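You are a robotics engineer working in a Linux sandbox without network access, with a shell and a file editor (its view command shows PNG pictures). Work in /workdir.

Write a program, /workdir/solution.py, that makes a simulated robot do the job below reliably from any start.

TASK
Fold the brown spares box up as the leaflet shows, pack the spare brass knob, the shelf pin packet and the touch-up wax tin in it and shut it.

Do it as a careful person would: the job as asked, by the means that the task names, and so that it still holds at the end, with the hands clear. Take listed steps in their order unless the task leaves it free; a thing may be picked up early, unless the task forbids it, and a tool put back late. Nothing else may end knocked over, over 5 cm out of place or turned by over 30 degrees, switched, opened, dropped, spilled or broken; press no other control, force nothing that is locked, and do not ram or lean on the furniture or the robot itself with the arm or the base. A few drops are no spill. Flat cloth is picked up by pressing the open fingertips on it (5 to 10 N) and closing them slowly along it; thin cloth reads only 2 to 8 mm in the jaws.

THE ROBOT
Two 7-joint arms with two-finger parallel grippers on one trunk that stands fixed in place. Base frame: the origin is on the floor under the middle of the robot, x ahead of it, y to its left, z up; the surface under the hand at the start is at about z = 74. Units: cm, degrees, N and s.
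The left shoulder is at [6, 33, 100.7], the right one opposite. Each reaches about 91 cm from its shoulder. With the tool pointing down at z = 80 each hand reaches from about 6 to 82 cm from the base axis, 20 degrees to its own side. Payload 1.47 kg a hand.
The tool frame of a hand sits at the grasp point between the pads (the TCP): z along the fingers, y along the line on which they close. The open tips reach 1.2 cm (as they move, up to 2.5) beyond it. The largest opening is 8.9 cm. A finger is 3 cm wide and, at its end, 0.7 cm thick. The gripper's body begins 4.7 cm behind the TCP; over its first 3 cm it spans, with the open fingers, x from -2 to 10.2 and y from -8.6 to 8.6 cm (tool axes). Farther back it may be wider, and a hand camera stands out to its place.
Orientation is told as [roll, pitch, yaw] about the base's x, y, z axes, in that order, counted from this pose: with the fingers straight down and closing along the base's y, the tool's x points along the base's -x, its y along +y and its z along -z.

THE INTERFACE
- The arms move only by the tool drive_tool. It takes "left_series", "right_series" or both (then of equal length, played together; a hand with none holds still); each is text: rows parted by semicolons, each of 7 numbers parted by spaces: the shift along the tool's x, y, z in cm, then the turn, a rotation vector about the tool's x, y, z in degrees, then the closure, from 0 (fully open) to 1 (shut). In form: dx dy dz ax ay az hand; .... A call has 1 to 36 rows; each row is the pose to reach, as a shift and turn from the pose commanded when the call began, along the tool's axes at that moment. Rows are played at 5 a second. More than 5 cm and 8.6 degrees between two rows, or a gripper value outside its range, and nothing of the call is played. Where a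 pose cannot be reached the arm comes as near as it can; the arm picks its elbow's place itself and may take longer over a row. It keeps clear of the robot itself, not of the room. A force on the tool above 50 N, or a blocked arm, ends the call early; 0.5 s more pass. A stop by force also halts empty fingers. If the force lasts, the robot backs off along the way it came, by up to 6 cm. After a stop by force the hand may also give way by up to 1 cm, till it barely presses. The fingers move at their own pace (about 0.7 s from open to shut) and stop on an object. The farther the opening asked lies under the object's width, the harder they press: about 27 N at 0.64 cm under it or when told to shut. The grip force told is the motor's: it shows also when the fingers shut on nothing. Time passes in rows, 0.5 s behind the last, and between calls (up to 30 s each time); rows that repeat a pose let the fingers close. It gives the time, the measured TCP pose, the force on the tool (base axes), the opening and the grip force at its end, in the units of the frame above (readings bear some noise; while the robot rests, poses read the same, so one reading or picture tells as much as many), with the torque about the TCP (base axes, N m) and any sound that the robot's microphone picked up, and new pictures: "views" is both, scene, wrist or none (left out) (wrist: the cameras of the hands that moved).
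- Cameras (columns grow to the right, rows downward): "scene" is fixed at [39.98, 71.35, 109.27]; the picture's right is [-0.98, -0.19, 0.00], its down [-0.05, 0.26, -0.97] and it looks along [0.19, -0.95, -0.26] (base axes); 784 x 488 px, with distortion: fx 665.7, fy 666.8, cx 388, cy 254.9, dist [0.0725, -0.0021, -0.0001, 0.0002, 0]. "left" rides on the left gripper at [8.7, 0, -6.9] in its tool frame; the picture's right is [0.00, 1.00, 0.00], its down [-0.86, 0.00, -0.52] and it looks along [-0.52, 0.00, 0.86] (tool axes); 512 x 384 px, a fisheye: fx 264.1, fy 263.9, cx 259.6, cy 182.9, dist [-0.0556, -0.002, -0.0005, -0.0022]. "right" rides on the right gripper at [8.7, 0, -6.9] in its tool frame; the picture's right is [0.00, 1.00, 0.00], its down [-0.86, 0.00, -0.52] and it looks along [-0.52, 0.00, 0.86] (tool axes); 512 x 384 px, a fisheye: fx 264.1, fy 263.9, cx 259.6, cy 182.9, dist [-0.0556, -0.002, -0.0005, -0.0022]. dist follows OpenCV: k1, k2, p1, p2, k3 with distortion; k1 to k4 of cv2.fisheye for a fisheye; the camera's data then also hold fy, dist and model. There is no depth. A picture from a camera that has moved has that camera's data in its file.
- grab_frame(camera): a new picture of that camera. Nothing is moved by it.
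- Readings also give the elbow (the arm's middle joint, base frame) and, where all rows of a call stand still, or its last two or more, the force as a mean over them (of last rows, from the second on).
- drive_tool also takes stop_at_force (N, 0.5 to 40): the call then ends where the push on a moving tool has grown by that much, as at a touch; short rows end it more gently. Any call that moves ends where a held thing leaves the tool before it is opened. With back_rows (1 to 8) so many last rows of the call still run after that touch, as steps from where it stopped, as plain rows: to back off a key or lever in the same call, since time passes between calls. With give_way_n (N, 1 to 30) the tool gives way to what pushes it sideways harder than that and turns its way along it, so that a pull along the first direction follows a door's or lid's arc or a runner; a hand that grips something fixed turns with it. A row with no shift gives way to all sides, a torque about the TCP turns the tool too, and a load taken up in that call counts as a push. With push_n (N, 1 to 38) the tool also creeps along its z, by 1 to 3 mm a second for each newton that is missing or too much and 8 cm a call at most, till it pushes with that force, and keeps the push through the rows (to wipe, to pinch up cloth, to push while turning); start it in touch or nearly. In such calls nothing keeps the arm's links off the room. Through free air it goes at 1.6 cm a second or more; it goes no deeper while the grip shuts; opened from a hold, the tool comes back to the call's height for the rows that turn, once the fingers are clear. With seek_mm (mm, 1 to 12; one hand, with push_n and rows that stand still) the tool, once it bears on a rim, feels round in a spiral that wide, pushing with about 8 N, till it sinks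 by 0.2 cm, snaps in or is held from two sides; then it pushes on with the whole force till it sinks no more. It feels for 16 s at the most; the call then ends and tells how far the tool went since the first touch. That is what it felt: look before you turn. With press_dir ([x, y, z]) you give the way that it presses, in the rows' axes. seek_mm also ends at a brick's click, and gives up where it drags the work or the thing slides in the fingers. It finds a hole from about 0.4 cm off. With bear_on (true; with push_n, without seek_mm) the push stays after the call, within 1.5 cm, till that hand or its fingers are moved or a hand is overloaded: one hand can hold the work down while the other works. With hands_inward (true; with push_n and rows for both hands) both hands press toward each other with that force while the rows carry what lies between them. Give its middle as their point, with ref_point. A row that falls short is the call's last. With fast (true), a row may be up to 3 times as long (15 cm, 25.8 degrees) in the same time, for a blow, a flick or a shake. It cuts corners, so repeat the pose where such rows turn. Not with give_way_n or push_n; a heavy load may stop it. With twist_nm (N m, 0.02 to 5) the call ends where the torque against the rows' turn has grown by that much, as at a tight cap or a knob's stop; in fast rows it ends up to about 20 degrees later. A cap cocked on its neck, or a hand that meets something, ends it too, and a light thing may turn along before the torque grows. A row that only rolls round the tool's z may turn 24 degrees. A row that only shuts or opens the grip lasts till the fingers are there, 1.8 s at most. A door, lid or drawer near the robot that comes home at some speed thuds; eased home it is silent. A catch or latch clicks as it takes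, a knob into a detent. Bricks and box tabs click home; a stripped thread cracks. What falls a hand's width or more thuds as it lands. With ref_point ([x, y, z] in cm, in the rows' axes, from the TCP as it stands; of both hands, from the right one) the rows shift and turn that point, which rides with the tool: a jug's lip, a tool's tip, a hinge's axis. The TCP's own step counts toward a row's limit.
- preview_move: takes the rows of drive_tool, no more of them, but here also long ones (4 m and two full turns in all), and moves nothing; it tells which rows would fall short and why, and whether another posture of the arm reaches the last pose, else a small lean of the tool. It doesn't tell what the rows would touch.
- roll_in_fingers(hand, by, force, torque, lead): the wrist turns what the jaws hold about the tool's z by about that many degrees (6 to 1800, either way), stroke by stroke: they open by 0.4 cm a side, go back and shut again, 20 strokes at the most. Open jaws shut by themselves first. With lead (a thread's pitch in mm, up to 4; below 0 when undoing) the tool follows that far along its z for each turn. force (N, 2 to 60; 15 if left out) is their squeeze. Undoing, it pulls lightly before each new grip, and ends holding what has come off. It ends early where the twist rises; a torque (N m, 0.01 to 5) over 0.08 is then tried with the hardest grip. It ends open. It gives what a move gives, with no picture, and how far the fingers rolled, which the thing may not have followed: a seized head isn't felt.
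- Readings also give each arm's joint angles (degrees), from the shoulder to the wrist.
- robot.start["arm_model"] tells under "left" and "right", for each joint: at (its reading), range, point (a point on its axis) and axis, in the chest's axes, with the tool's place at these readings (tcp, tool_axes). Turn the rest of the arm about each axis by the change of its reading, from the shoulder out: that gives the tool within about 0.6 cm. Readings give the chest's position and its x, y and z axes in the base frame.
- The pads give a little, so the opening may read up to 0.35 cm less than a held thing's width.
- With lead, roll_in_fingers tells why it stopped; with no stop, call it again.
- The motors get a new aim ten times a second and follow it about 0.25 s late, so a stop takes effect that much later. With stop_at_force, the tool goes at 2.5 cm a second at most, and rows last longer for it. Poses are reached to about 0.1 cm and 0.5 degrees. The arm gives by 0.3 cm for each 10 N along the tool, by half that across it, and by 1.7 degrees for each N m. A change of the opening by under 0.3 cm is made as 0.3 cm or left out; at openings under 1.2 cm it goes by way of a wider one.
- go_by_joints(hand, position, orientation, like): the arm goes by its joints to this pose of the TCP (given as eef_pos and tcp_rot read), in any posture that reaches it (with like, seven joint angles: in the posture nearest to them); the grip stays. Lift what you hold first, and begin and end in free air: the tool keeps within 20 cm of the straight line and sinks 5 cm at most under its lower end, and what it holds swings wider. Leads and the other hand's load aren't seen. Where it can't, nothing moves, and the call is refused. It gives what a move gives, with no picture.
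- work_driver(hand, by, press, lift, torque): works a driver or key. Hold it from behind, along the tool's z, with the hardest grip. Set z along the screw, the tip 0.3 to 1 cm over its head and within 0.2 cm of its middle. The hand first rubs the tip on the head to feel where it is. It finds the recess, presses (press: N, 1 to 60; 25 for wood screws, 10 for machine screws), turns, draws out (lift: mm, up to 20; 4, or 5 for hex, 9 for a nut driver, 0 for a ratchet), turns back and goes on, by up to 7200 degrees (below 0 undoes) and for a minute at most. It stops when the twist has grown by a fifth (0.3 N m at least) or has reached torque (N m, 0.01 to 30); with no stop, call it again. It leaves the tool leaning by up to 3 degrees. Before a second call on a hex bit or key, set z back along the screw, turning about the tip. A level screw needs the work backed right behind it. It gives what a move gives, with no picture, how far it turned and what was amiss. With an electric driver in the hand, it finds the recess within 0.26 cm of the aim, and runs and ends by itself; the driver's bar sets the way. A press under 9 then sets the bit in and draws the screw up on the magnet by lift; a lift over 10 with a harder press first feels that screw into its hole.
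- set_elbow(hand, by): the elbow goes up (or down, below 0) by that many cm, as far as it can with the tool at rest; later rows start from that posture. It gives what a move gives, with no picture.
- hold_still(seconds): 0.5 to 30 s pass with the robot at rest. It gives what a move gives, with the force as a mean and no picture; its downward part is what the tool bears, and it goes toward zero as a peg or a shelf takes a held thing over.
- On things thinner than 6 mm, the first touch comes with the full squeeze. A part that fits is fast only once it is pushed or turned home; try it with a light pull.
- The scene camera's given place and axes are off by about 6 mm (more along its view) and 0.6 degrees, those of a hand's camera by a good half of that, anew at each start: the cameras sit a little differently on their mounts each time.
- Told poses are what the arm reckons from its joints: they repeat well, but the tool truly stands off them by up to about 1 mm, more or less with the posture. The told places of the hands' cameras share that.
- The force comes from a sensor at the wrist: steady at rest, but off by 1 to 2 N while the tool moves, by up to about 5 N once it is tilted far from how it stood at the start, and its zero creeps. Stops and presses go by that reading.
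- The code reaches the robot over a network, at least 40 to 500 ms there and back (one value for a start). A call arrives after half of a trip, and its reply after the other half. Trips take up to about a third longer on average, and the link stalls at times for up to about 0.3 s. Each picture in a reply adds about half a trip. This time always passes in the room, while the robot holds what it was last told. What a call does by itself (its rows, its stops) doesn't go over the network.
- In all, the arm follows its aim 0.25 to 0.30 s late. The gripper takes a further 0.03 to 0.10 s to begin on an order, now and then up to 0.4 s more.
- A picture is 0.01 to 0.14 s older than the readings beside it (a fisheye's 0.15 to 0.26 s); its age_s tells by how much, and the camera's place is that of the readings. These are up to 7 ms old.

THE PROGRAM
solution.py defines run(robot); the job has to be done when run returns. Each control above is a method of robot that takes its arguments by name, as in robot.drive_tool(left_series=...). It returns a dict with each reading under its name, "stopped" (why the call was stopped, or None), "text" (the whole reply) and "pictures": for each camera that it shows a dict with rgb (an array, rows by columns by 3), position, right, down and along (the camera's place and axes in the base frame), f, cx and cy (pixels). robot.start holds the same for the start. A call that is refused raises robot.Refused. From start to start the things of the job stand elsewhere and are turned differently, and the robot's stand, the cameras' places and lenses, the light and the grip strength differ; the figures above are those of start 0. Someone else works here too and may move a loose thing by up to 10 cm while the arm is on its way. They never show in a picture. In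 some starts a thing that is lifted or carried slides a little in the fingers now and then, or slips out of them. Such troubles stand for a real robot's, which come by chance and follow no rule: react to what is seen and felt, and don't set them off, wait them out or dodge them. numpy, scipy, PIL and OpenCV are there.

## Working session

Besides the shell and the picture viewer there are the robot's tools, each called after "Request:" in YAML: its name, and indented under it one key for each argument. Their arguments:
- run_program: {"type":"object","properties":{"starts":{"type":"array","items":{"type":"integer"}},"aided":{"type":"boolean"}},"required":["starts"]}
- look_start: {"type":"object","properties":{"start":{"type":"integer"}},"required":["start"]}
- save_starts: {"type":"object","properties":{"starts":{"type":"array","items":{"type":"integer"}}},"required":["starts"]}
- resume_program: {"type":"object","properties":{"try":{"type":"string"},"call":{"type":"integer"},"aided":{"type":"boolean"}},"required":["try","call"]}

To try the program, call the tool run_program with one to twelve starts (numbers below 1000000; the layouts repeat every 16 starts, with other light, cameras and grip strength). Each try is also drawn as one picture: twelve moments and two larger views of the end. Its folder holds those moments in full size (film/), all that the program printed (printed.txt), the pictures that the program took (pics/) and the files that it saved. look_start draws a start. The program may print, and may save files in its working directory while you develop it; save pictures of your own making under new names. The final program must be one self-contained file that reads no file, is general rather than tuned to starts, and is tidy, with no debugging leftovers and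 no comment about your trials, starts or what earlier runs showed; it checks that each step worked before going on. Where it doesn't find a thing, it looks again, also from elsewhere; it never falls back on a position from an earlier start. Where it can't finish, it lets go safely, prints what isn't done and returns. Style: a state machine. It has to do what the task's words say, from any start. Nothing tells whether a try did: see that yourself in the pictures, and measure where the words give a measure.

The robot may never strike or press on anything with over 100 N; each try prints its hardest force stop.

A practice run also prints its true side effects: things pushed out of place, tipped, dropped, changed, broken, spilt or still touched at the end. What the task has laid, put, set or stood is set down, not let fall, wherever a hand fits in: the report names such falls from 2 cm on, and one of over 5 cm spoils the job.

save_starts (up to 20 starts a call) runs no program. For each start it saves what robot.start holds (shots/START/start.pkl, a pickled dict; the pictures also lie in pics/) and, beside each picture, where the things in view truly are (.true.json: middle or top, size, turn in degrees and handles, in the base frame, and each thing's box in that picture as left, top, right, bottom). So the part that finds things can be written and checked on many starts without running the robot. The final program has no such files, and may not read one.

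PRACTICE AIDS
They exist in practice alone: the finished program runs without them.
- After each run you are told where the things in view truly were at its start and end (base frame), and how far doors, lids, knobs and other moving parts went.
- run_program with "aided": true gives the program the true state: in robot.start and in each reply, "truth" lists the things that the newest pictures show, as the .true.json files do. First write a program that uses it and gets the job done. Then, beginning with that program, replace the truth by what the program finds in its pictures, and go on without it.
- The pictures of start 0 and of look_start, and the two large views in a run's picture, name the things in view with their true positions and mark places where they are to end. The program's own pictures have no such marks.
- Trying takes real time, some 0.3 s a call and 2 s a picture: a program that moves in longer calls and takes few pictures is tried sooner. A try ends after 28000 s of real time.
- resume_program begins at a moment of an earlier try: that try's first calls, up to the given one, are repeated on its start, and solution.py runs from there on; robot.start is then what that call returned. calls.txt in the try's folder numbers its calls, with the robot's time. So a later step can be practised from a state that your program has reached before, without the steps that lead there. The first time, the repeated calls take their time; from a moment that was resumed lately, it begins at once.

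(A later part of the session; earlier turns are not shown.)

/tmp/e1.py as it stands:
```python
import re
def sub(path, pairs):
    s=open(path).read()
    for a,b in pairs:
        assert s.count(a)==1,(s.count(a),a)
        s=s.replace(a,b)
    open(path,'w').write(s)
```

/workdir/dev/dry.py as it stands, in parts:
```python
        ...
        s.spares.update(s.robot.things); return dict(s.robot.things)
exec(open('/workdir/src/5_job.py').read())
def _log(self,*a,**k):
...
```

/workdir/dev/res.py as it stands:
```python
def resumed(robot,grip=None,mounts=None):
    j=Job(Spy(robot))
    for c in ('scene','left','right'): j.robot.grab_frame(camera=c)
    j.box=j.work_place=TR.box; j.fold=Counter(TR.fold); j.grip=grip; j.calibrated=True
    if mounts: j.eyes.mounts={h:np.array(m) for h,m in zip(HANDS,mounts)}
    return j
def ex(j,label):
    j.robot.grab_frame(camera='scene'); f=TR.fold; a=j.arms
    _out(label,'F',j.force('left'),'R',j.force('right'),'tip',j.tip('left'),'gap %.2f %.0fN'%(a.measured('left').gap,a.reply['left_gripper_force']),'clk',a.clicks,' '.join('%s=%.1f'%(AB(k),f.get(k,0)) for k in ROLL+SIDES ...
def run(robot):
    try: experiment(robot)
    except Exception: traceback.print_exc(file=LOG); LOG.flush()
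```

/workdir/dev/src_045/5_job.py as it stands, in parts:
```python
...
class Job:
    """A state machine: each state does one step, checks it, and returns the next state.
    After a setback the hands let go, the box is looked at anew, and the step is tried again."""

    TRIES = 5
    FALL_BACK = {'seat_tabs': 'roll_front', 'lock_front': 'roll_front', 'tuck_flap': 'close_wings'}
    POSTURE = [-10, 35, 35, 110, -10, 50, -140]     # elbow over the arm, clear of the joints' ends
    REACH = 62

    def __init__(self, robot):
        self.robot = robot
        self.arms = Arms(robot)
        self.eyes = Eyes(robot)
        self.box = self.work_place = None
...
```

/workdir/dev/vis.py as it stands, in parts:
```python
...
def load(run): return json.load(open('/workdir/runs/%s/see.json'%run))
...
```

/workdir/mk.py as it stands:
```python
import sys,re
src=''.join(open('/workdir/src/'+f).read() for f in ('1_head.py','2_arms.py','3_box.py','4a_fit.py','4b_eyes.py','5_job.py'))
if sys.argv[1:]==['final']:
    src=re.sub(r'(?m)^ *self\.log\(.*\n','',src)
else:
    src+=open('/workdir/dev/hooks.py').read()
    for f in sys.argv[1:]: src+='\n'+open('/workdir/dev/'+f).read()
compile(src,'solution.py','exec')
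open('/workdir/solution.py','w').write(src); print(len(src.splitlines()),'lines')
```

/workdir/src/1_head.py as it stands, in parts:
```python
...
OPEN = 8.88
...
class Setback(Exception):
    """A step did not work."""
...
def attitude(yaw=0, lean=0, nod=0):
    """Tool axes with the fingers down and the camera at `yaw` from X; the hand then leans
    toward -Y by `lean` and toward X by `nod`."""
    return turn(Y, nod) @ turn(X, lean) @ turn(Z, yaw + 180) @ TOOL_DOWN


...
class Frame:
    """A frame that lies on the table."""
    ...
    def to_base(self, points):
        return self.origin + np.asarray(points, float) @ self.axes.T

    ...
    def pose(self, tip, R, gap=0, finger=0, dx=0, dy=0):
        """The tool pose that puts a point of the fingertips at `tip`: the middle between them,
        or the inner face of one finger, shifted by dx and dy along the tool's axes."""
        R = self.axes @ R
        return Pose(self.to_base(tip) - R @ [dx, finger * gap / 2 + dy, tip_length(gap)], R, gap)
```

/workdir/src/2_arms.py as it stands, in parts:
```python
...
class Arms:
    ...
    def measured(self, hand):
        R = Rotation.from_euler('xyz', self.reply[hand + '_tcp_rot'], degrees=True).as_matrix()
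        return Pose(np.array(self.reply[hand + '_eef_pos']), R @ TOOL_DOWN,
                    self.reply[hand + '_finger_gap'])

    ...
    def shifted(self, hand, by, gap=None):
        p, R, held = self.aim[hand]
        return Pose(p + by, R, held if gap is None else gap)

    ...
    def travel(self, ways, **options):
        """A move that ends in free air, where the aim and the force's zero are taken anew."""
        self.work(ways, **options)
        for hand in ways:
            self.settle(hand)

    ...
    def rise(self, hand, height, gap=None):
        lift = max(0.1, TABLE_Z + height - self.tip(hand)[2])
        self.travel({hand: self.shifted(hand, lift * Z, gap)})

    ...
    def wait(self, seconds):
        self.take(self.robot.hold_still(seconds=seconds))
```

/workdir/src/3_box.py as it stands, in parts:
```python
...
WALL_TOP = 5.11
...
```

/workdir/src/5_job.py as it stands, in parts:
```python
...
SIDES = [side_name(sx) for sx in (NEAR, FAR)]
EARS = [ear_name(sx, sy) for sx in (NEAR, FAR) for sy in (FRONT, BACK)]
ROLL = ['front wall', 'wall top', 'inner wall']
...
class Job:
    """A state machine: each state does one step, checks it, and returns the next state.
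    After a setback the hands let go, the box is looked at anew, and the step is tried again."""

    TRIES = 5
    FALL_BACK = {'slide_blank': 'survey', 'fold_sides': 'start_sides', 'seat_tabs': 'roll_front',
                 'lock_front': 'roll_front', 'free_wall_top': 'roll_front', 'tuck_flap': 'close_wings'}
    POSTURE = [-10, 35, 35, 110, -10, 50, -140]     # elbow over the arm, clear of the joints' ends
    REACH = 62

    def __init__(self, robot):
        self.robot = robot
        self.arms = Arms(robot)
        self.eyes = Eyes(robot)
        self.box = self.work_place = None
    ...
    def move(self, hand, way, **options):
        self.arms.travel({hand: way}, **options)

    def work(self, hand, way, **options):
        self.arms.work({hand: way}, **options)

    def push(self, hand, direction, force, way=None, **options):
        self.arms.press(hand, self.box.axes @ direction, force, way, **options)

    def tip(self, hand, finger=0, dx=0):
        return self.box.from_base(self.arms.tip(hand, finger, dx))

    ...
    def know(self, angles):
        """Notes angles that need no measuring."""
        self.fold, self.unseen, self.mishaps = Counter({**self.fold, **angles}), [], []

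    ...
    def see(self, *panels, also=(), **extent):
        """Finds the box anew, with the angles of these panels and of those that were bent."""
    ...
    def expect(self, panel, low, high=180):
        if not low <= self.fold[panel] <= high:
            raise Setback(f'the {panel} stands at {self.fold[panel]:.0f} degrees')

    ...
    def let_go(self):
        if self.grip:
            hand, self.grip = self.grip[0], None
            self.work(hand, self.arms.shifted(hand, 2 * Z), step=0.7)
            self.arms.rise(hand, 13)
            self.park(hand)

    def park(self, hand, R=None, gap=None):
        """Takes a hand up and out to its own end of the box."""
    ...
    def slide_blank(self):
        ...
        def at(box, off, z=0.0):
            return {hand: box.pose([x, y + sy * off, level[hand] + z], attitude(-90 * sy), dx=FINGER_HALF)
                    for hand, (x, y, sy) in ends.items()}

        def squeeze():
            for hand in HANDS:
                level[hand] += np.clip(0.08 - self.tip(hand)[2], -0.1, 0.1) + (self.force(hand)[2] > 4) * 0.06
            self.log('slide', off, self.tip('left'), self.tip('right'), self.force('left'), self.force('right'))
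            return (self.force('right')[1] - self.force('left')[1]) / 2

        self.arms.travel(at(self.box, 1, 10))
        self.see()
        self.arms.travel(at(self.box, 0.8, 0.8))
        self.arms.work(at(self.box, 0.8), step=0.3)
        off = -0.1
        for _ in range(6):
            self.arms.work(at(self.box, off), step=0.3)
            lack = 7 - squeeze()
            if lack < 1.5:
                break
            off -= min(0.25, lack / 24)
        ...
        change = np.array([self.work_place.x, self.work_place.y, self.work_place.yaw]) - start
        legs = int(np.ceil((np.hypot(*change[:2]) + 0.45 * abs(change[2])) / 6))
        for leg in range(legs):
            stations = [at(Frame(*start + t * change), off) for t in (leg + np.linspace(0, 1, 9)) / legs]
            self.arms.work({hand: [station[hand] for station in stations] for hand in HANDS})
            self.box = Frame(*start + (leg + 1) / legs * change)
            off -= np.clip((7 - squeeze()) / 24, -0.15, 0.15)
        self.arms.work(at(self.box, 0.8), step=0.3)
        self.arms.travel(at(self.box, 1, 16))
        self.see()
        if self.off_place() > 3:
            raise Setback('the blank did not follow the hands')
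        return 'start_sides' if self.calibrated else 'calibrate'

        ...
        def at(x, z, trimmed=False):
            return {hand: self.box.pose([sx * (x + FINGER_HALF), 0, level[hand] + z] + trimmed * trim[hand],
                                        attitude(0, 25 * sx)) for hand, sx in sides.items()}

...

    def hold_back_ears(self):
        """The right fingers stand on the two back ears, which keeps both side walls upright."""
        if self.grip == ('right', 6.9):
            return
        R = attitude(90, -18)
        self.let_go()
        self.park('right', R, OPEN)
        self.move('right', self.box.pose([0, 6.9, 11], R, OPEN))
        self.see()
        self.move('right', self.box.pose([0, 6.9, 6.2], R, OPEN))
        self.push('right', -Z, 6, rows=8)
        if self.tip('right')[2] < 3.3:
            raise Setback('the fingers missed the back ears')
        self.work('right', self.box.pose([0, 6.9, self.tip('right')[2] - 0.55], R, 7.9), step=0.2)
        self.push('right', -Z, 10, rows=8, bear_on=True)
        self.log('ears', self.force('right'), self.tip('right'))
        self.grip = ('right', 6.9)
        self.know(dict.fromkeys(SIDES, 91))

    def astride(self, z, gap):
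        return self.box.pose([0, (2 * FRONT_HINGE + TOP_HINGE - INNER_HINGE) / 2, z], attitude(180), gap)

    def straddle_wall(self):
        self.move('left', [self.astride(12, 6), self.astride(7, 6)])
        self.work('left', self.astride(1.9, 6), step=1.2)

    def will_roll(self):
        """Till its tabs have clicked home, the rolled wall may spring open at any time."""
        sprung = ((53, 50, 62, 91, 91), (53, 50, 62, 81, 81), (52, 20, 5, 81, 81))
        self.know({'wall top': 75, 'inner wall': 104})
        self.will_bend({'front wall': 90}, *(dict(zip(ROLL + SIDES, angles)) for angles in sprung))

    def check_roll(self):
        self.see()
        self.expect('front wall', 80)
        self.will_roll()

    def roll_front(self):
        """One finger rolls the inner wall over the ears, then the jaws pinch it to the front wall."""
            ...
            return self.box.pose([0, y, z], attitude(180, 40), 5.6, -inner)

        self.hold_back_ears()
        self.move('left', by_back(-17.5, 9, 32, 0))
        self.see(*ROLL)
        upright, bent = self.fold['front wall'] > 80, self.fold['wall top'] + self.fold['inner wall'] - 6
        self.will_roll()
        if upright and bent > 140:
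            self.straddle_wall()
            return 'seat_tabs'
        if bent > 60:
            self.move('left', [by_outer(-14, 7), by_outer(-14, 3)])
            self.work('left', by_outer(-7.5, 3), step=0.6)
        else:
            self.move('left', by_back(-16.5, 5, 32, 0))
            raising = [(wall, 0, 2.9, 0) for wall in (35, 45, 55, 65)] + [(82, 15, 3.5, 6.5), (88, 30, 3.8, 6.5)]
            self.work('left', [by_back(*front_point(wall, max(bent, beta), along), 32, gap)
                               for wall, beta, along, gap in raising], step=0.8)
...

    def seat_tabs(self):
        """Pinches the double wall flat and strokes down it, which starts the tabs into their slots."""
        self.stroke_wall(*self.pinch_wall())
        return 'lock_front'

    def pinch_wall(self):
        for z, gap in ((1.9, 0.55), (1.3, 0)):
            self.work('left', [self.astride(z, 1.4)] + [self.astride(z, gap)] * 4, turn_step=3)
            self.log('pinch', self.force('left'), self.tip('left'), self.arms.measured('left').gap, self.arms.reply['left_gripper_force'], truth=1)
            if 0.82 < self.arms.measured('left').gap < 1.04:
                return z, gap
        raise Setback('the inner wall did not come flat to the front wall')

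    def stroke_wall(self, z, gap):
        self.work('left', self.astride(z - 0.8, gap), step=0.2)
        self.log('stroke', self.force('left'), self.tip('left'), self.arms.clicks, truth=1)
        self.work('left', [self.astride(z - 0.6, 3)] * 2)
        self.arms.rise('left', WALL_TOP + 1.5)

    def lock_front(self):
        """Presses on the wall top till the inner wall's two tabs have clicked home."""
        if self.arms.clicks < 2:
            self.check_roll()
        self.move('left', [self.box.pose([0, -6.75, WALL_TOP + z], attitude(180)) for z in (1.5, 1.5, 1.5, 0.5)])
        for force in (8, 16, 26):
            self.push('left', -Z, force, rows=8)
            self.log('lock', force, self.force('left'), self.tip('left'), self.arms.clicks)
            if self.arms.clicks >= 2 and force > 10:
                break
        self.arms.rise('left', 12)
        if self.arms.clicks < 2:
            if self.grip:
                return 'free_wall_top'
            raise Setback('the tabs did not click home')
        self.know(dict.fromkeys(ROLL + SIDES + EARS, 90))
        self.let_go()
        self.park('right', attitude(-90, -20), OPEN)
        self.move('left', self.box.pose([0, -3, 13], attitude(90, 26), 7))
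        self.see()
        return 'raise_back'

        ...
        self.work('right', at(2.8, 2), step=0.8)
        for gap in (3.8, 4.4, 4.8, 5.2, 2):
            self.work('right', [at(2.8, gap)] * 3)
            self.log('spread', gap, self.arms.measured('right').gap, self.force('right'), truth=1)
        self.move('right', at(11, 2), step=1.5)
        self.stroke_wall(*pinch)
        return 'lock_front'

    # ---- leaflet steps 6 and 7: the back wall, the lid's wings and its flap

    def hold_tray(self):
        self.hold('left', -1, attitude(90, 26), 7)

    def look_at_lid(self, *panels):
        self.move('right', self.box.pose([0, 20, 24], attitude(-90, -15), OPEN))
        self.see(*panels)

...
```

```bash
cd /workdir && python - <<'E'
import sys; sys.path.insert(0,'/tmp')
from e1 import sub
s=open('src/5_job.py').read()
a=s.index("    def seat_tabs(self):"); b=s.index("    # ---- leaflet steps 6 and 7")
new='''    def seat_tabs(self):
        """Pinches the double wall flat and strokes down it, which starts the tabs into their slots."""
        for z, gap in ((1.9, 0.55), (1.3, 0)):
            self.work('left', [self.astride(z, 1.4)] + [self.astride(z, gap)] * 4, turn_step=3)
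            self.log('pinch', self.force('left'), self.tip('left'), self.arms.measured('left').gap, self.arms.reply['left_gripper_force'], truth=1)
            if 0.82 < self.arms.measured('left').gap < 1.04:
                break
        else:
            raise Setback('the inner wall did not come flat to the front wall')
        self.spread_sides()
        self.work('left', [self.astride(z - 0.8, gap)] * 8, step=0.2)
        self.log('stroke', self.force('left'), self.tip('left'), self.arms.clicks, truth=1)
        self.work('left', [self.astride(z - 0.6, 3)] * 2)
        self.arms.rise('left', WALL_TOP + 1.5)
        return 'lock_front'

    def spread_sides(self):
        """Eases the side walls out from under the wall top: the right fingers open between the
        two back ears and lift them a little."""
        self.grip = None
        self.move('right', [self.at_back_ears(6.5, 7.9)] + [self.at_back_ears(6.5, 2)] * 3, step=0.8)
        self.work('right', self.at_back_ears(2.8, 2), step=0.8)
        spreading = [self.at_back_ears(z, gap) for z, gap in np.linspace((2.8, 3.8), (3.6, 5.4), 5) for _ in range(3)]
        self.work('right', spreading)
        self.log('spread', self.force('left'), self.force('right'), truth=1)
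        self.move('right', [self.at_back_ears(3.6, 2)] * 3 + [self.at_back_ears(11, 2)], step=1.5)

    def lock_front(self):
        """Presses on the wall top till the inner wall's two tabs have clicked home."""
        if self.arms.clicks < 2:
            self.see()
            self.expect('front wall', 80)
            self.will_roll()
        self.move('left', [self.box.pose([0, -6.75, WALL_TOP + z], attitude(180)) for z in (1.5, 1.5, 1.5, 0.5)])
        for force in (8, 16, 26):
            self.push('left', -Z, force, rows=8)
            self.log('lock', force, self.force('left'), self.tip('left'), self.arms.clicks)
            if self.arms.clicks >= 2 and force > 10:
                break
        self.arms.rise('left', 12)
        if self.arms.clicks < 2:
            raise Setback('the tabs did not click home')
        self.know(dict.fromkeys(ROLL + SIDES + EARS, 90))
        self.park('right', attitude(-90, -20), OPEN)
        self.move('left', self.box.pose([0, -3, 13], attitude(90, 26), 7))
        self.see()
        return 'raise_back'

'''
open('src/5_job.py','w').write(s[:a]+new+s[b:])
sub('src/5_job.py',[
("""    def check_roll(self):
        self.see()
        self.expect('front wall', 80)
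        self.will_roll()

""",""),
("'lock_front': 'roll_front', 'free_wall_top': 'roll_front', 'tuck_flap'","'lock_front': 'roll_front', 'tuck_flap'"),
('''    def hold_back_ears(self):
        """The right fingers stand on the two back ears, which keeps both side walls upright."""
        if self.grip == ('right', 6.9):
            return
        R = attitude(90, -18)
        self.let_go()
        self.park('right', R, OPEN)
        self.move('right', self.box.pose([0, 6.9, 11], R, OPEN))
        self.see()
        self.move('right', self.box.pose([0, 6.9, 6.2], R, OPEN))
''','''    def at_back_ears(self, z, gap):
        return self.box.pose([0, 6.9, z], attitude(90, -18), gap)

    def hold_back_ears(self):
        """The right fingers stand on the two back ears, which keeps both side walls upright."""
        self.let_go()
        self.park('right', attitude(90, -18), OPEN)
        self.move('right', self.at_back_ears(11, OPEN))
        self.see()
        self.move('right', self.at_back_ears(6.2, OPEN))
'''),
("self.work('right', self.box.pose([0, 6.9, self.tip('right')[2] - 0.55], R, 7.9), step=0.2)","self.work('right', self.at_back_ears(self.tip('right')[2] - 0.55, 7.9), step=0.2)"),
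("""    def straddle_wall(self):
        self.move('left', [self.astride(12, 6), self.astride(7, 6)])
        self.work('left', self.astride(1.9, 6), step=1.2)

""",""),
("""            self.straddle_wall()
""","""            self.move('left', [self.astride(12, 6), self.astride(7, 6)])
            self.work('left', self.astride(1.9, 6), step=1.2)
"""),
("""        self.arms.travel(at(self.box, 1, 10))
        self.see()
""","""        self.arms.travel(at(self.box, 1, 10))
        self.see(least=0.45)
"""),
("""        self.arms.travel(at(self.box, 1, 16))
        self.see()
""","""        self.arms.travel(at(self.box, 1, 16))
        self.see(least=0.45)
"""),
])
E
cat > dev/x.py <<'E'
def experiment(robot):
    j=resumed(robot,('right',6.9),[(-0.23,0.32,-0.58,0.15,-0.24,-0.32),(-0.01,-0.51,-0.14,0.16,0.10,0.01)]); a=j.arms
    a.aim['left']=a.aim['left']._replace(p=a.aim['left'].p-a.force('left')/22)
    a.aim['right']=a.aim['right']._replace(p=a.aim['right'].p-a.force('right')/22)
    j.box=Frame(*j.box.to_base([-0.3,0.1,0])[:2],j.box.yaw+0.3)
    j.will_roll(); j.seat_tabs(); ex(j,'seated'); a.wait(15); ex(j,'waited'); j.lock_front(); ex(j,'locked')
E
python mk.py res.py x.py
```

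```text
1752 lines
```

Request:
resume_program:
  try: "052_start82"
  call: 183
  aided: true

```text
start 82: the program ran to its end; ended at 439 s after 24 calls; force stops 0; side effects: none; picture: runs/054_start82/film.png
truly, at the start (base frame, cm): brown spares box middle [63.5, -9.5, 74.1], turned 149.0 degrees; spare brass knob middle [59.1, 26.1, 75.8], turned -73.0 degrees; brown spares box inside top [63.4, -9.6, 74.3], turned 149.0 degrees; shelf pin packet middle [66.5, 28.4, 75.3], turned -67.0 degrees; touch-up wax tin middle [74.0, 30.7, 75.3], turned -73.0 degrees; brown spares box right back ear middle [49.6, -12.3, 74.1], turned to 0.0 degrees (shut 90.0, open 0.0); brown spares box right side middle [54.4, -4.1, 74.1], turned to -0.0 degrees (shut 90.0, open 0.0); brown spares box right lid wing middle [45.6, -20.9, 74.1], turned to 0.0 degrees (shut 90.0, open 0.0); brown spares box right front ear middle [59.4, 4.3, 74.1], turned to -0.0 degrees (shut 90.0, open 0.0); brown spares box back wall middle [58.6, -17.7, 74.1], turned to -0.0 degrees (shut 90.0, open 0.0); spares dish middle [66.5, 28.4, 74.7], turned -73.0 degrees; brown spares box lid middle [54.0, -25.5, 74.1], turned to 0.0 degrees (shut 90.0, open 0.0); brown spares box front wall middle [68.4, -1.2, 74.1], turned to -0.0 degrees (shut 90.0, open 0.0); brown spares box lid flap middle [49.6, -32.9, 74.1], turned to 0.0 degrees (shut 90.0, open 0.0)
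truly, at the end (base frame, cm): brown spares box middle [51.4, -5.5, 74.2], turned -176.0 degrees; spare brass knob middle [59.1, 26.1, 75.8], turned -73.0 degrees; brown spares box inside top [51.4, -5.7, 74.3], turned -176.0 degrees; shelf pin packet middle [66.5, 28.4, 75.3], turned -67.0 degrees; touch-up wax tin middle [74.0, 30.7, 75.3], turned -73.0 degrees; brown spares box wall top middle [50.9, 1.3, 79.1], turned to 70.1 degrees (shut 90.0, open 0.0); brown spares box inner wall middle [51.0, 0.9, 76.8], turned to 107.8 degrees (shut 90.0, open 0.0); brown spares box front wall middle [50.9, 1.6, 76.6], turned to 89.7 degrees (shut 90.0, open 0.0); brown spares box left front ear middle [56.2, 1.6, 76.6], turned to 89.6 degrees (shut 90.0, open 0.0); brown spares box right front ear middle [45.6, 1.0, 76.6], turned to 89.6 degrees (shut 90.0, open 0.0); brown spares box right back ear middle [46.3, -12.7, 76.6], turned to 90.2 degrees (shut 90.0, open 0.0); brown spares box left back ear middle [57.3, -12.0, 76.6], turned to 89.0 degrees (shut 90.0, open 0.0); brown spares box back wall middle [51.9, -15.1, 74.2], turned to -0.1 degrees (shut 90.0, open 0.0); brown spares box left side middle [59.6, -5.0, 76.6], turned to 88.3 degrees (shut 90.0, open 0.0); brown spares box right side middle [43.2, -6.0, 76.6], turned to 88.3 degrees (shut 90.0, open 0.0); brown spares box lid middle [52.5, -24.1, 74.2], turned to 0.1 degrees (shut 90.0, open 0.0)
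truly, parts that move: brown spares box right back ear turns from 90 (shut) to 0 (open) degrees: 0 at the start, 0 to 94.1 on the way, 90.2 at the end; brown spares box right side turns from 90 (shut) to 0 (open) degrees: -0 at the start, -0 to 91.6 on the way, 88.3 at the end; brown spares box right lid wing turns from 90 (shut) to 0 (open) degrees: 0 at the start, 0 to 0 on the way, 0 at the end; brown spares box right front ear turns from 90 (shut) to 0 (open) degrees: -0 at the start, -0 to 90.4 on the way, 89.6 at the end; brown spares box back wall turns from 90 (shut) to 0 (open) degrees: -0 at the start, -0.7 to 0.1 on the way, -0.1 at the end; brown spares box lid turns from 90 (shut) to 0 (open) degrees: 0 at the start, 0 to 0.1 on the way, 0.1 at the end; brown spares box front wall turns from 90 (shut) to 0 (open) degrees: -0 at the start, -0 to 90.5 on the way, 89.7 at the end; brown spares box lid flap turns from 90 (shut) to 0 (open) degrees: 0 at the start, 0 to 0 on the way, 0 at the end
```

```bash
cd /workdir; cat runs/054_start82/log.txt | cut -c1-220; cat dev/t12.py | head -50
```

```text
pinch (0.78 -2.05 0.10) (0.07 -7.00 1.86) 0.95 16.60 | FW=90 WT=70 IW=110 NS=91 NBE=94 FS=92 FBE=92 off=(0.4 -0.1 -0.1)
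spread (-1.09 0.16 0.70) (0.79 -0.25 -0.80) | FW=90 WT=71 IW=109 NS=88 NBE=92 FS=88 FBE=93 off=(0.2 -0.1 0.4)
stroke (3.21 -3.39 13.70) (-0.13 -6.85 1.87) 0 | FW=90 WT=71 IW=109 NS=88 NBE=90 FS=88 FBE=89 off=(0.1 0.0 0.2)
seated F (0.00 0.00 0.00) R (-0.29 0.12 -0.20) tip (0.01 -6.97 6.57) gap 3.05 0N clk 0 FW=89.8 WT=69.8 IW=108.4 NS=88.4 FS=88.4 NFE=0.0 FFE=0.0
waited F (-0.19 0.11 0.50) R (0.00 0.00 0.00) tip (0.01 -6.95 6.61) gap 3.05 0N clk 0 FW=89.8 WT=69.8 IW=108.4 NS=88.4 FS=88.4 NFE=0.0 FFE=0.0
  see 19 [51.4 -5.4 183] q0.83 n10 FW*=89 WT=75 NFE=0 FFE=0 | FW=90 WT=70 IW=108 NS=88 NFE=90 NBE=90 FS=88 FFE=90 FBE=89 off=(0.2 0.1 0.4)
lock 8 (1.64 -1.00 7.00) (-0.07 -6.64 5.27) 0 
lock 16 (3.82 -3.13 16.10) (-0.11 -6.59 5.25) 0 
lock 26 (6.67 -4.19 25.70) (-0.24 -6.43 5.23) 0 
Traceback (most recent call last):
  File "solution.py", line 1744, in run
    try: experiment(robot)
         ~~~~~~~~~~^^^^^^^
  File "solution.py", line 1752, in experiment
    j.will_roll(); j.seat_tabs(); ex(j,'seated'); a.wait(15); ex(j,'waited'); j.lock_front(); ex(j,'locked')
                                                                              ~~~~~~~~~~~~^^
  File "solution.py", line 1302, in lock_front
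    raise Setback('the tabs did not click home')
<run_path>.Setback: the tabs did not click home
# replays the recorded looks of a batch with the present vision
exec(open('/workdir/dev/vis.py').read())
import multiprocessing as mp
cv2.setNumThreads(1)
AB=lambda n:''.join(w[0] for w in n.split()).upper() if n!='far wing' else 'FWg'
def one(a):
    run,call=a; r,P=seen(run,call); tb,tf=Frame(*r['box']),Counter(r['fold']); t=time.process_time()
    pf=Counter({n:v if n in r['panels'] or abs(v-tf[n])<5 else tf[n] for n,v in r['prior_fold'].items()})
    if r['state']=='fold_sides' and len(r['panels'])==2: pf.update({n:20-pf[n] for n in r['panels']})
    try: b,f=Eyes(None).find_box(P,Frame(*r['prior']),[pf],r['panels'])
    except Setback: return run,call,r['state'],np.full(3,9.),{},0
    return run,call,r['state'],np.array([*tb.from_base(b.origin)[:2],b.yaw-tb.yaw]),{AB(n):round(f[n]-tf[n]) for n in r['panels']},time.process_time()-t
J=[(os.path.basename(run),r['call']) for run in sorted(glob.glob('/workdir/runs/%s_*'%sys.argv[1])) for i,r in enumerate(load(os.path.basename(run))) if r['box'] and r['state']!='survey' and (r['panels'] or i<4) and i<30 and (len(sys.argv)<3 or r['state'] in sys.argv[2:])]
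with mp.Pool(2) as p: R=p.map(one,J)
for st in dict.fromkeys(r[2] for r in R):
    S=[r for r in R if r[2]==st]; E=np.array([r[3] for r in S]); A={}
    for r in S:
        for n,v in r[4].items(): A.setdefault(n,[]).append(v)
    print(st,len(S),'mean',E.mean(0),'max',abs(E).max(0),' '.join('%s %d..%d'%(n,min(v),max(v)) for n,v in A.items()),'%.1fs'%np.mean([r[5] for r in S]))
for r in R:
    if abs(r[3][:2]).max()>.3 or abs(r[3][2])>.8 or any(abs(v)>9 for v in r[4].values()): print(r[:5])
```

```bash
cd /workdir && cat > dev/x.py <<'E'
def experiment(robot):
    j=resumed(robot,('right',6.9),[(-0.23,0.32,-0.58,0.15,-0.24,-0.32),(-0.01,-0.51,-0.14,0.16,0.10,0.01)]); a=j.arms
    a.aim['left']=a.aim['left']._replace(p=a.aim['left'].p-a.force('left')/22)
    a.aim['right']=a.aim['right']._replace(p=a.aim['right'].p-a.force('right')/22)
    j.box=Frame(*j.box.to_base([-0.3,0.1,0])[:2],j.box.yaw+0.3)
    j.work('left',[j.astride(1.9,1.4)]+[j.astride(1.9,0.55)]*4,turn_step=3); ex(j,'pinch')
    j.spread_sides(); ex(j,'spread')
    for f in (12,18,24,30,36):
        j.push('left',-Z,f,rows=8); ex(j,'stroke %d'%f)
        if a.clicks: break
    j.work('left',[a.shifted('left',0.5*Z,3)]*2); a.rise('left',WALL_TOP+1.5); ex(j,'let go')
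E
python mk.py res.py x.py
```

```text
1757 lines
```

Request:
resume_program:
  try: "052_start82"
  call: 183
  aided: true

```text
start 82: the program ran to its end; ended at 412 s after 20 calls; force stops 0; side effects: none; picture: runs/055_start82/film.png
truly, at the start (base frame, cm): brown spares box middle [63.5, -9.5, 74.1], turned 149.0 degrees; spare brass knob middle [59.1, 26.1, 75.8], turned -73.0 degrees; brown spares box inside top [63.4, -9.6, 74.3], turned 149.0 degrees; shelf pin packet middle [66.5, 28.4, 75.3], turned -67.0 degrees; touch-up wax tin middle [74.0, 30.7, 75.3], turned -73.0 degrees; brown spares box right back ear middle [49.6, -12.3, 74.1], turned to 0.0 degrees (shut 90.0, open 0.0); brown spares box right side middle [54.4, -4.1, 74.1], turned to -0.0 degrees (shut 90.0, open 0.0); brown spares box right lid wing middle [45.6, -20.9, 74.1], turned to 0.0 degrees (shut 90.0, open 0.0); brown spares box right front ear middle [59.4, 4.3, 74.1], turned to -0.0 degrees (shut 90.0, open 0.0); brown spares box back wall middle [58.6, -17.7, 74.1], turned to -0.0 degrees (shut 90.0, open 0.0); spares dish middle [66.5, 28.4, 74.7], turned -73.0 degrees; brown spares box lid middle [54.0, -25.5, 74.1], turned to 0.0 degrees (shut 90.0, open 0.0); brown spares box front wall middle [68.4, -1.2, 74.1], turned to -0.0 degrees (shut 90.0, open 0.0); brown spares box lid flap middle [49.6, -32.9, 74.1], turned to 0.0 degrees (shut 90.0, open 0.0)
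truly, at the end (base frame, cm): brown spares box middle [51.3, -5.6, 74.1], turned -176.0 degrees; spare brass knob middle [59.1, 26.1, 75.8], turned -73.0 degrees; brown spares box inside top [51.3, -5.8, 74.3], turned -176.0 degrees; shelf pin packet middle [66.5, 28.4, 75.3], turned -67.0 degrees; touch-up wax tin middle [74.0, 30.7, 75.3], turned -73.0 degrees; brown spares box wall top middle [50.9, 1.3, 79.0], turned to 79.3 degrees (shut 90.0, open 0.0); brown spares box inner wall middle [50.9, 0.9, 76.7], turned to 99.7 degrees (shut 90.0, open 0.0); brown spares box front wall middle [50.9, 1.6, 76.6], turned to 89.5 degrees (shut 90.0, open 0.0); brown spares box left front ear middle [56.1, 1.6, 76.6], turned to 89.6 degrees (shut 90.0, open 0.0); brown spares box right front ear middle [45.6, 0.9, 76.6], turned to 89.6 degrees (shut 90.0, open 0.0); brown spares box left back ear middle [57.2, -12.1, 76.6], turned to 89.0 degrees (shut 90.0, open 0.0); brown spares box right back ear middle [46.2, -12.7, 76.6], turned to 90.2 degrees (shut 90.0, open 0.0); brown spares box left side middle [59.5, -5.1, 76.6], turned to 88.8 degrees (shut 90.0, open 0.0); brown spares box right side middle [43.1, -6.1, 76.6], turned to 88.8 degrees (shut 90.0, open 0.0); brown spares box back wall middle [51.9, -15.1, 74.1], turned to -0.0 degrees (shut 90.0, open 0.0); brown spares box lid middle [52.5, -24.2, 74.2], turned to 0.0 degrees (shut 90.0, open 0.0)
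truly, parts that move: brown spares box right back ear turns from 90 (shut) to 0 (open) degrees: 0 at the start, 0 to 94.1 on the way, 90.2 at the end; brown spares box right side turns from 90 (shut) to 0 (open) degrees: -0 at the start, -0 to 91.6 on the way, 88.8 at the end; brown spares box right lid wing turns from 90 (shut) to 0 (open) degrees: 0 at the start, 0 to 0 on the way, 0 at the end; brown spares box right front ear turns from 90 (shut) to 0 (open) degrees: -0 at the start, -0 to 89.6 on the way, 89.6 at the end; brown spares box back wall turns from 90 (shut) to 0 (open) degrees: -0 at the start, -0.7 to 0.1 on the way, -0 at the end; brown spares box lid turns from 90 (shut) to 0 (open) degrees: 0 at the start, 0 to 0.1 on the way, 0 at the end; brown spares box front wall turns from 90 (shut) to 0 (open) degrees: -0 at the start, -0 to 90.5 on the way, 89.5 at the end; brown spares box lid flap turns from 90 (shut) to 0 (open) degrees: 0 at the start, 0 to 0 on the way, 0 at the end
```

```bash
cd /workdir; cat runs/055_start82/log.txt | cut -c1-220
```

```text
pinch F (0.78 -2.05 0.10) R (-1.49 0.19 4.40) tip (0.07 -7.00 1.86) gap 0.95 17N clk 0 FW=90.0 WT=70.4 IW=109.7 NS=90.7 FS=91.8 NFE=0.0 FFE=0.0
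spread (-1.09 0.16 0.70) (0.79 -0.25 -0.80) | FW=90 WT=71 IW=109 NS=88 NBE=92 FS=88 FBE=93 off=(0.2 -0.1 0.4)
spread F (-0.19 0.21 0.30) R (0.00 0.00 0.00) tip (0.02 -6.95 1.89) gap 0.93 16N clk 0 FW=89.9 WT=70.7 IW=109.4 NS=88.4 FS=88.4 NFE=0.0 FFE=0.0
stroke 12 F (2.55 -2.75 11.90) R (-0.01 -0.20 -0.10) tip (-0.11 -6.86 1.87) gap 0.93 16N clk 0 FW=89.9 WT=70.8 IW=109.3 NS=88.4 FS=88.4 NFE=0.0 FFE=0.0
stroke 18 F (4.98 -3.99 18.40) R (-0.01 -0.10 0.10) tip (-0.13 -6.82 1.85) gap 0.93 17N clk 0 FW=90.0 WT=72.7 IW=107.5 NS=88.4 FS=88.4 NFE=0.0 FFE=0.0
   >> 16 drive_tool ['heard: click, click']
stroke 24 F (7.28 -5.83 23.80) R (-0.01 -0.10 0.00) tip (-0.16 -6.78 1.76) gap 0.95 16N clk 2 FW=90.0 WT=79.9 IW=100.6 NS=88.8 FS=88.8 NFE=0.0 FFE=0.0
let go F (0.00 0.00 0.00) R (-0.20 0.01 0.10) tip (0.05 -6.96 6.60) gap 3.08 0N clk 2 FW=89.5 WT=79.3 IW=99.7 NS=88.8 FS=88.8 NFE=0.0 FFE=0.0
```

```bash
cd /workdir && sed -i "/j.spread_sides(); ex(j,'spread')/d" dev/x.py && python mk.py res.py x.py
```

```text
1756 lines
```

Request:
resume_program:
  try: "052_start82"
  call: 183
  aided: true

```text
start 82: the program ran to its end; ended at 406 s after 18 calls; force stops 0; side effects: spares box right back ear is still touched; spares box left back ear is still touched; picture: runs/056_start82/film.png
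truly, at the start (base frame, cm): brown spares box middle [63.5, -9.5, 74.1], turned 149.0 degrees; spare brass knob middle [59.1, 26.1, 75.8], turned -73.0 degrees; brown spares box inside top [63.4, -9.6, 74.3], turned 149.0 degrees; shelf pin packet middle [66.5, 28.4, 75.3], turned -67.0 degrees; touch-up wax tin middle [74.0, 30.7, 75.3], turned -73.0 degrees; brown spares box right back ear middle [49.6, -12.3, 74.1], turned to 0.0 degrees (shut 90.0, open 0.0); brown spares box right side middle [54.4, -4.1, 74.1], turned to -0.0 degrees (shut 90.0, open 0.0); brown spares box right lid wing middle [45.6, -20.9, 74.1], turned to 0.0 degrees (shut 90.0, open 0.0); brown spares box right front ear middle [59.4, 4.3, 74.1], turned to -0.0 degrees (shut 90.0, open 0.0); brown spares box back wall middle [58.6, -17.7, 74.1], turned to -0.0 degrees (shut 90.0, open 0.0); spares dish middle [66.5, 28.4, 74.7], turned -73.0 degrees; brown spares box lid middle [54.0, -25.5, 74.1], turned to 0.0 degrees (shut 90.0, open 0.0); brown spares box front wall middle [68.4, -1.2, 74.1], turned to -0.0 degrees (shut 90.0, open 0.0); brown spares box lid flap middle [49.6, -32.9, 74.1], turned to 0.0 degrees (shut 90.0, open 0.0)
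truly, at the end (base frame, cm): brown spares box middle [51.0, -5.4, 74.1], turned -177.0 degrees; spare brass knob middle [59.1, 26.1, 75.8], turned -73.0 degrees; brown spares box inside top [51.1, -5.5, 74.3], turned -177.0 degrees; shelf pin packet middle [66.5, 28.4, 75.3], turned -67.0 degrees; touch-up wax tin middle [74.0, 30.7, 75.3], turned -73.0 degrees; brown spares box wall top middle [50.7, 1.5, 79.0], turned to 79.1 degrees (shut 90.0, open 0.0); brown spares box back wall middle [51.5, -14.9, 74.1], turned to 0.0 degrees (shut 90.0, open 0.0); brown spares box inner wall middle [50.7, 1.1, 76.7], turned to 99.9 degrees (shut 90.0, open 0.0); brown spares box front wall middle [50.7, 1.8, 76.6], turned to 89.5 degrees (shut 90.0, open 0.0); brown spares box left back ear middle [56.7, -11.8, 76.5], turned to 93.6 degrees (shut 90.0, open 0.0); brown spares box right back ear middle [45.9, -12.3, 76.5], turned to 94.2 degrees (shut 90.0, open 0.0); brown spares box left side middle [59.1, -5.0, 76.6], turned to 91.6 degrees (shut 90.0, open 0.0); brown spares box right side middle [42.9, -5.8, 76.6], turned to 90.5 degrees (shut 90.0, open 0.0); brown spares box lid middle [51.9, -24.0, 74.2], turned to 0.0 degrees (shut 90.0, open 0.0); brown spares box left lid wing middle [61.4, -23.8, 74.2], turned to 0.0 degrees (shut 90.0, open 0.0); brown spares box right lid wing middle [42.4, -24.7, 74.2], turned to 0.0 degrees (shut 90.0, open 0.0)
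truly, parts that move: brown spares box right back ear turns from 90 (shut) to 0 (open) degrees: 0 at the start, 0 to 94.2 on the way, 94.2 at the end; brown spares box right side turns from 90 (shut) to 0 (open) degrees: -0 at the start, -0 to 91.6 on the way, 90.5 at the end; brown spares box right lid wing turns from 90 (shut) to 0 (open) degrees: 0 at the start, 0 to 0 on the way, 0 at the end; brown spares box right front ear turns from 90 (shut) to 0 (open) degrees: -0 at the start, -0 to -0 on the way, -0 at the end; brown spares box back wall turns from 90 (shut) to 0 (open) degrees: -0 at the start, -0 to 0.1 on the way, 0 at the end; brown spares box lid turns from 90 (shut) to 0 (open) degrees: 0 at the start, 0 to 0 on the way, 0 at the end; brown spares box front wall turns from 90 (shut) to 0 (open) degrees: -0 at the start, -0 to 90.5 on the way, 89.5 at the end; brown spares box lid flap turns from 90 (shut) to 0 (open) degrees: 0 at the start, 0 to 0 on the way, 0 at the end
```

```bash
cd /workdir; cat runs/056_start82/log.txt | cut -c1-220
```

```text
pinch F (2.07 -0.52 0.70) R (-1.90 0.01 4.30) tip (0.04 -6.98 1.91) gap 0.95 9N clk 0 FW=90.0 WT=70.2 IW=109.8 NS=90.7 FS=91.8 NFE=0.0 FFE=0.0
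stroke 12 F (4.27 -4.05 10.60) R (-1.89 0.21 4.20) tip (-0.04 -6.96 1.86) gap 0.95 9N clk 0 FW=90.0 WT=70.8 IW=109.2 NS=90.6 FS=91.8 NFE=0.0 FFE=0.0
stroke 18 F (3.10 -3.48 14.30) R (-2.00 0.12 4.30) tip (-0.27 -6.94 1.21) gap 0.95 9N clk 0 FW=89.9 WT=71.7 IW=108.4 NS=90.6 FS=91.8 NFE=0.0 FFE=0.0
stroke 24 F (5.91 -8.75 25.30) R (-1.99 0.22 4.30) tip (-0.43 -6.93 0.27) gap 0.95 9N clk 0 FW=89.7 WT=78.8 IW=101.6 NS=90.4 FS=91.6 NFE=0.0 FFE=0.0
stroke 30 F (7.82 -10.37 29.60) R (-1.99 0.22 4.30) tip (-0.44 -6.92 0.25) gap 0.95 10N clk 0 FW=89.7 WT=79.1 IW=101.2 NS=90.3 FS=91.6 NFE=0.0 FFE=0.0
stroke 36 F (9.96 -11.39 36.40) R (-1.99 0.31 4.40) tip (-0.45 -6.91 0.25) gap 0.95 9N clk 0 FW=89.7 WT=79.3 IW=101.1 NS=90.1 FS=91.6 NFE=0.0 FFE=0.0
let go F (0.00 0.00 0.00) R (-1.50 0.09 4.50) tip (0.06 -6.93 5.40) gap 3.00 0N clk 0 FW=89.5 WT=79.1 IW=99.9 NS=90.5 FS=91.6 NFE=0.0 FFE=0.0
```

```bash
cd /workdir && python - <<'E'
import sys; sys.path.insert(0,'/tmp')
from e1 import sub
s=open('src/5_job.py').read()
a=s.index("    def seat_tabs(self):"); b=s.index("    def spread_sides(self):")
new='''    def seat_tabs(self):
        """Pinches the double wall flat and strokes down it, which takes the tabs into their slots."""
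        self.pinch_wall()
        self.stroke_wall()
        if self.arms.clicks < 2:
            self.pinch_wall()
            self.spread_sides()
            self.stroke_wall()
        self.arms.rise('left', WALL_TOP + 1.5, 3)
        return 'lock_front'

    def pinch_wall(self):
        for z, gap in ((1.9, 0.55), (1.3, 0)):
            self.work('left', [self.astride(z, 1.4)] + [self.astride(z, gap)] * 4, turn_step=3)
            self.log('pinch', self.force('left'), self.tip('left'), self.arms.measured('left').gap, self.arms.reply['left_gripper_force'], truth=1)
            if 0.82 < self.arms.measured('left').gap < 1.04:
                return
        raise Setback('the inner wall did not come flat to the front wall')

    def stroke_wall(self):
        self.push('left', -Z, 24, rows=10)
        self.log('stroke', self.force('left'), self.tip('left'), self.arms.clicks, truth=1)
        self.move('left', [self.arms.shifted('left', 0.5 * Z, 2)] * 4 + [self.astride(1.9, 2)] * 2, step=0.8)

'''
open('src/5_job.py','w').write(s[:a]+new+s[b:])
sub('src/5_job.py',[("""        self.know(dict.fromkeys(ROLL + SIDES + EARS, 90))
""","""        self.know(dict.fromkeys(ROLL + SIDES + EARS, 90))
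        self.let_go()
""")])
E
cat dev/vis.py; python - <<'E'
import json
for r in ('052_start85','052_start96'):
    for s in json.load(open(f'/workdir/runs/{r}/see.json')):
        if s['state']=='tuck_flap': print(r,s['call'],s['calls'],s['panels'],len(s['guesses']))
E
ls runs/052_start85/pics | tail -5
```

```text
import json,glob,time,sys
exec(''.join(open('/workdir/src/'+f).read() for f in ('1_head.py','2_arms.py','3_box.py','4a_fit.py')))
import os
if os.path.exists('/workdir/src/4b_eyes.py'): exec(open('/workdir/src/4b_eyes.py').read())
np.set_printoptions(precision=2,suppress=True,linewidth=200)
def load(run): return json.load(open('/workdir/runs/%s/see.json'%run))
def datas(run,r):
    z=np.load('/workdir/runs/%s/see%03d.npz'%(run,r['n'])); return {h:dict(c,rgb=z[h]) for h,c in r['cams'].items()}
def pics(run,r,mounts=None): return [Picture(h,d,(mounts or {}).get(h,np.zeros(6))) for h,d in datas(run,r).items()]
def overlay(p,box,fold,k=2,mask=False):
    im=cv2.resize(p.rgb[...,::-1],None,fx=k,fy=k,interpolation=cv2.INTER_CUBIC).copy()
    if mask: im[cv2.resize(p.usable,None,fx=k,fy=k)<0.5,0]=200
    e=Edges(p,box,fold)
    for u,v in p.project(e.points(place_panels(box,fold))): cv2.circle(im,(int(round((u+.5)*k-.5)),int(round((v+.5)*k-.5))),1,(0,255,0),-1)
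    return im
import pickle
def shot(k):
    st=pickle.load(open('/workdir/shots/%d/start.pkl'%k,'rb')); T={}
    for n in ('left','right','scene'):
        for t in json.load(open(f'/workdir/shots/{k}/pics/000_{n}.true.json'))['things']: T[t['name']]=t
    return st,T
EDGE=[43,28.5,38,43,38,33,43,43,29,48,33,38,34,28,43,43]
def pic(run,call,hand,mount=None):
    G=[int(l.split()[0]) for l in open('/workdir/runs/%s/calls.txt'%run) if 'grab_frame' in l]
    F=sorted(f[:-4] for f in glob.glob('/workdir/runs/%s/pics/*.png'%run) if '/000_' not in f); f=F[G.index(call)]; assert f.endswith(hand),f
    d=json.load(open(f+'.json')); d['rgb']=cv2.imread(f+'.png')[...,::-1].copy()
    return Picture(hand,d,np.zeros(6) if mount is None else np.array(mount))
def seen(run,call):
    r=next(r for r in load(run) if r['call']==call); n=len(r['hands'])
    return r,[pic(run,r['calls'][i] if 'calls' in r else call-n+1+i,h,r['mounts'][h]) for i,h in enumerate(r['hands'])]
052_start85 391 [390, 391] ['lid'] 3
052_start85 401 [400, 401] [] 1
052_start85 415 [414, 415] ['lid'] 3
052_start85 425 [424, 425] [] 1
052_start85 439 [438, 439] ['lid'] 3
052_start85 449 [448, 449] [] 1
052_start85 463 [462, 463] ['lid'] 3
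052_start85 473 [472, 473] [] 1
052_start85 487 [486, 487] ['lid'] 3
052_start96 348 [347, 348] ['lid'] 3
052_start96 358 [357, 358] [] 1
052_start96 372 [371, 372] ['lid'] 3
052_start96 382 [381, 382] [] 1
052_start96 396 [395, 396] ['lid'] 3
533_left.png
534_right.json
534_right.png
537_scene.json
537_scene.png
```

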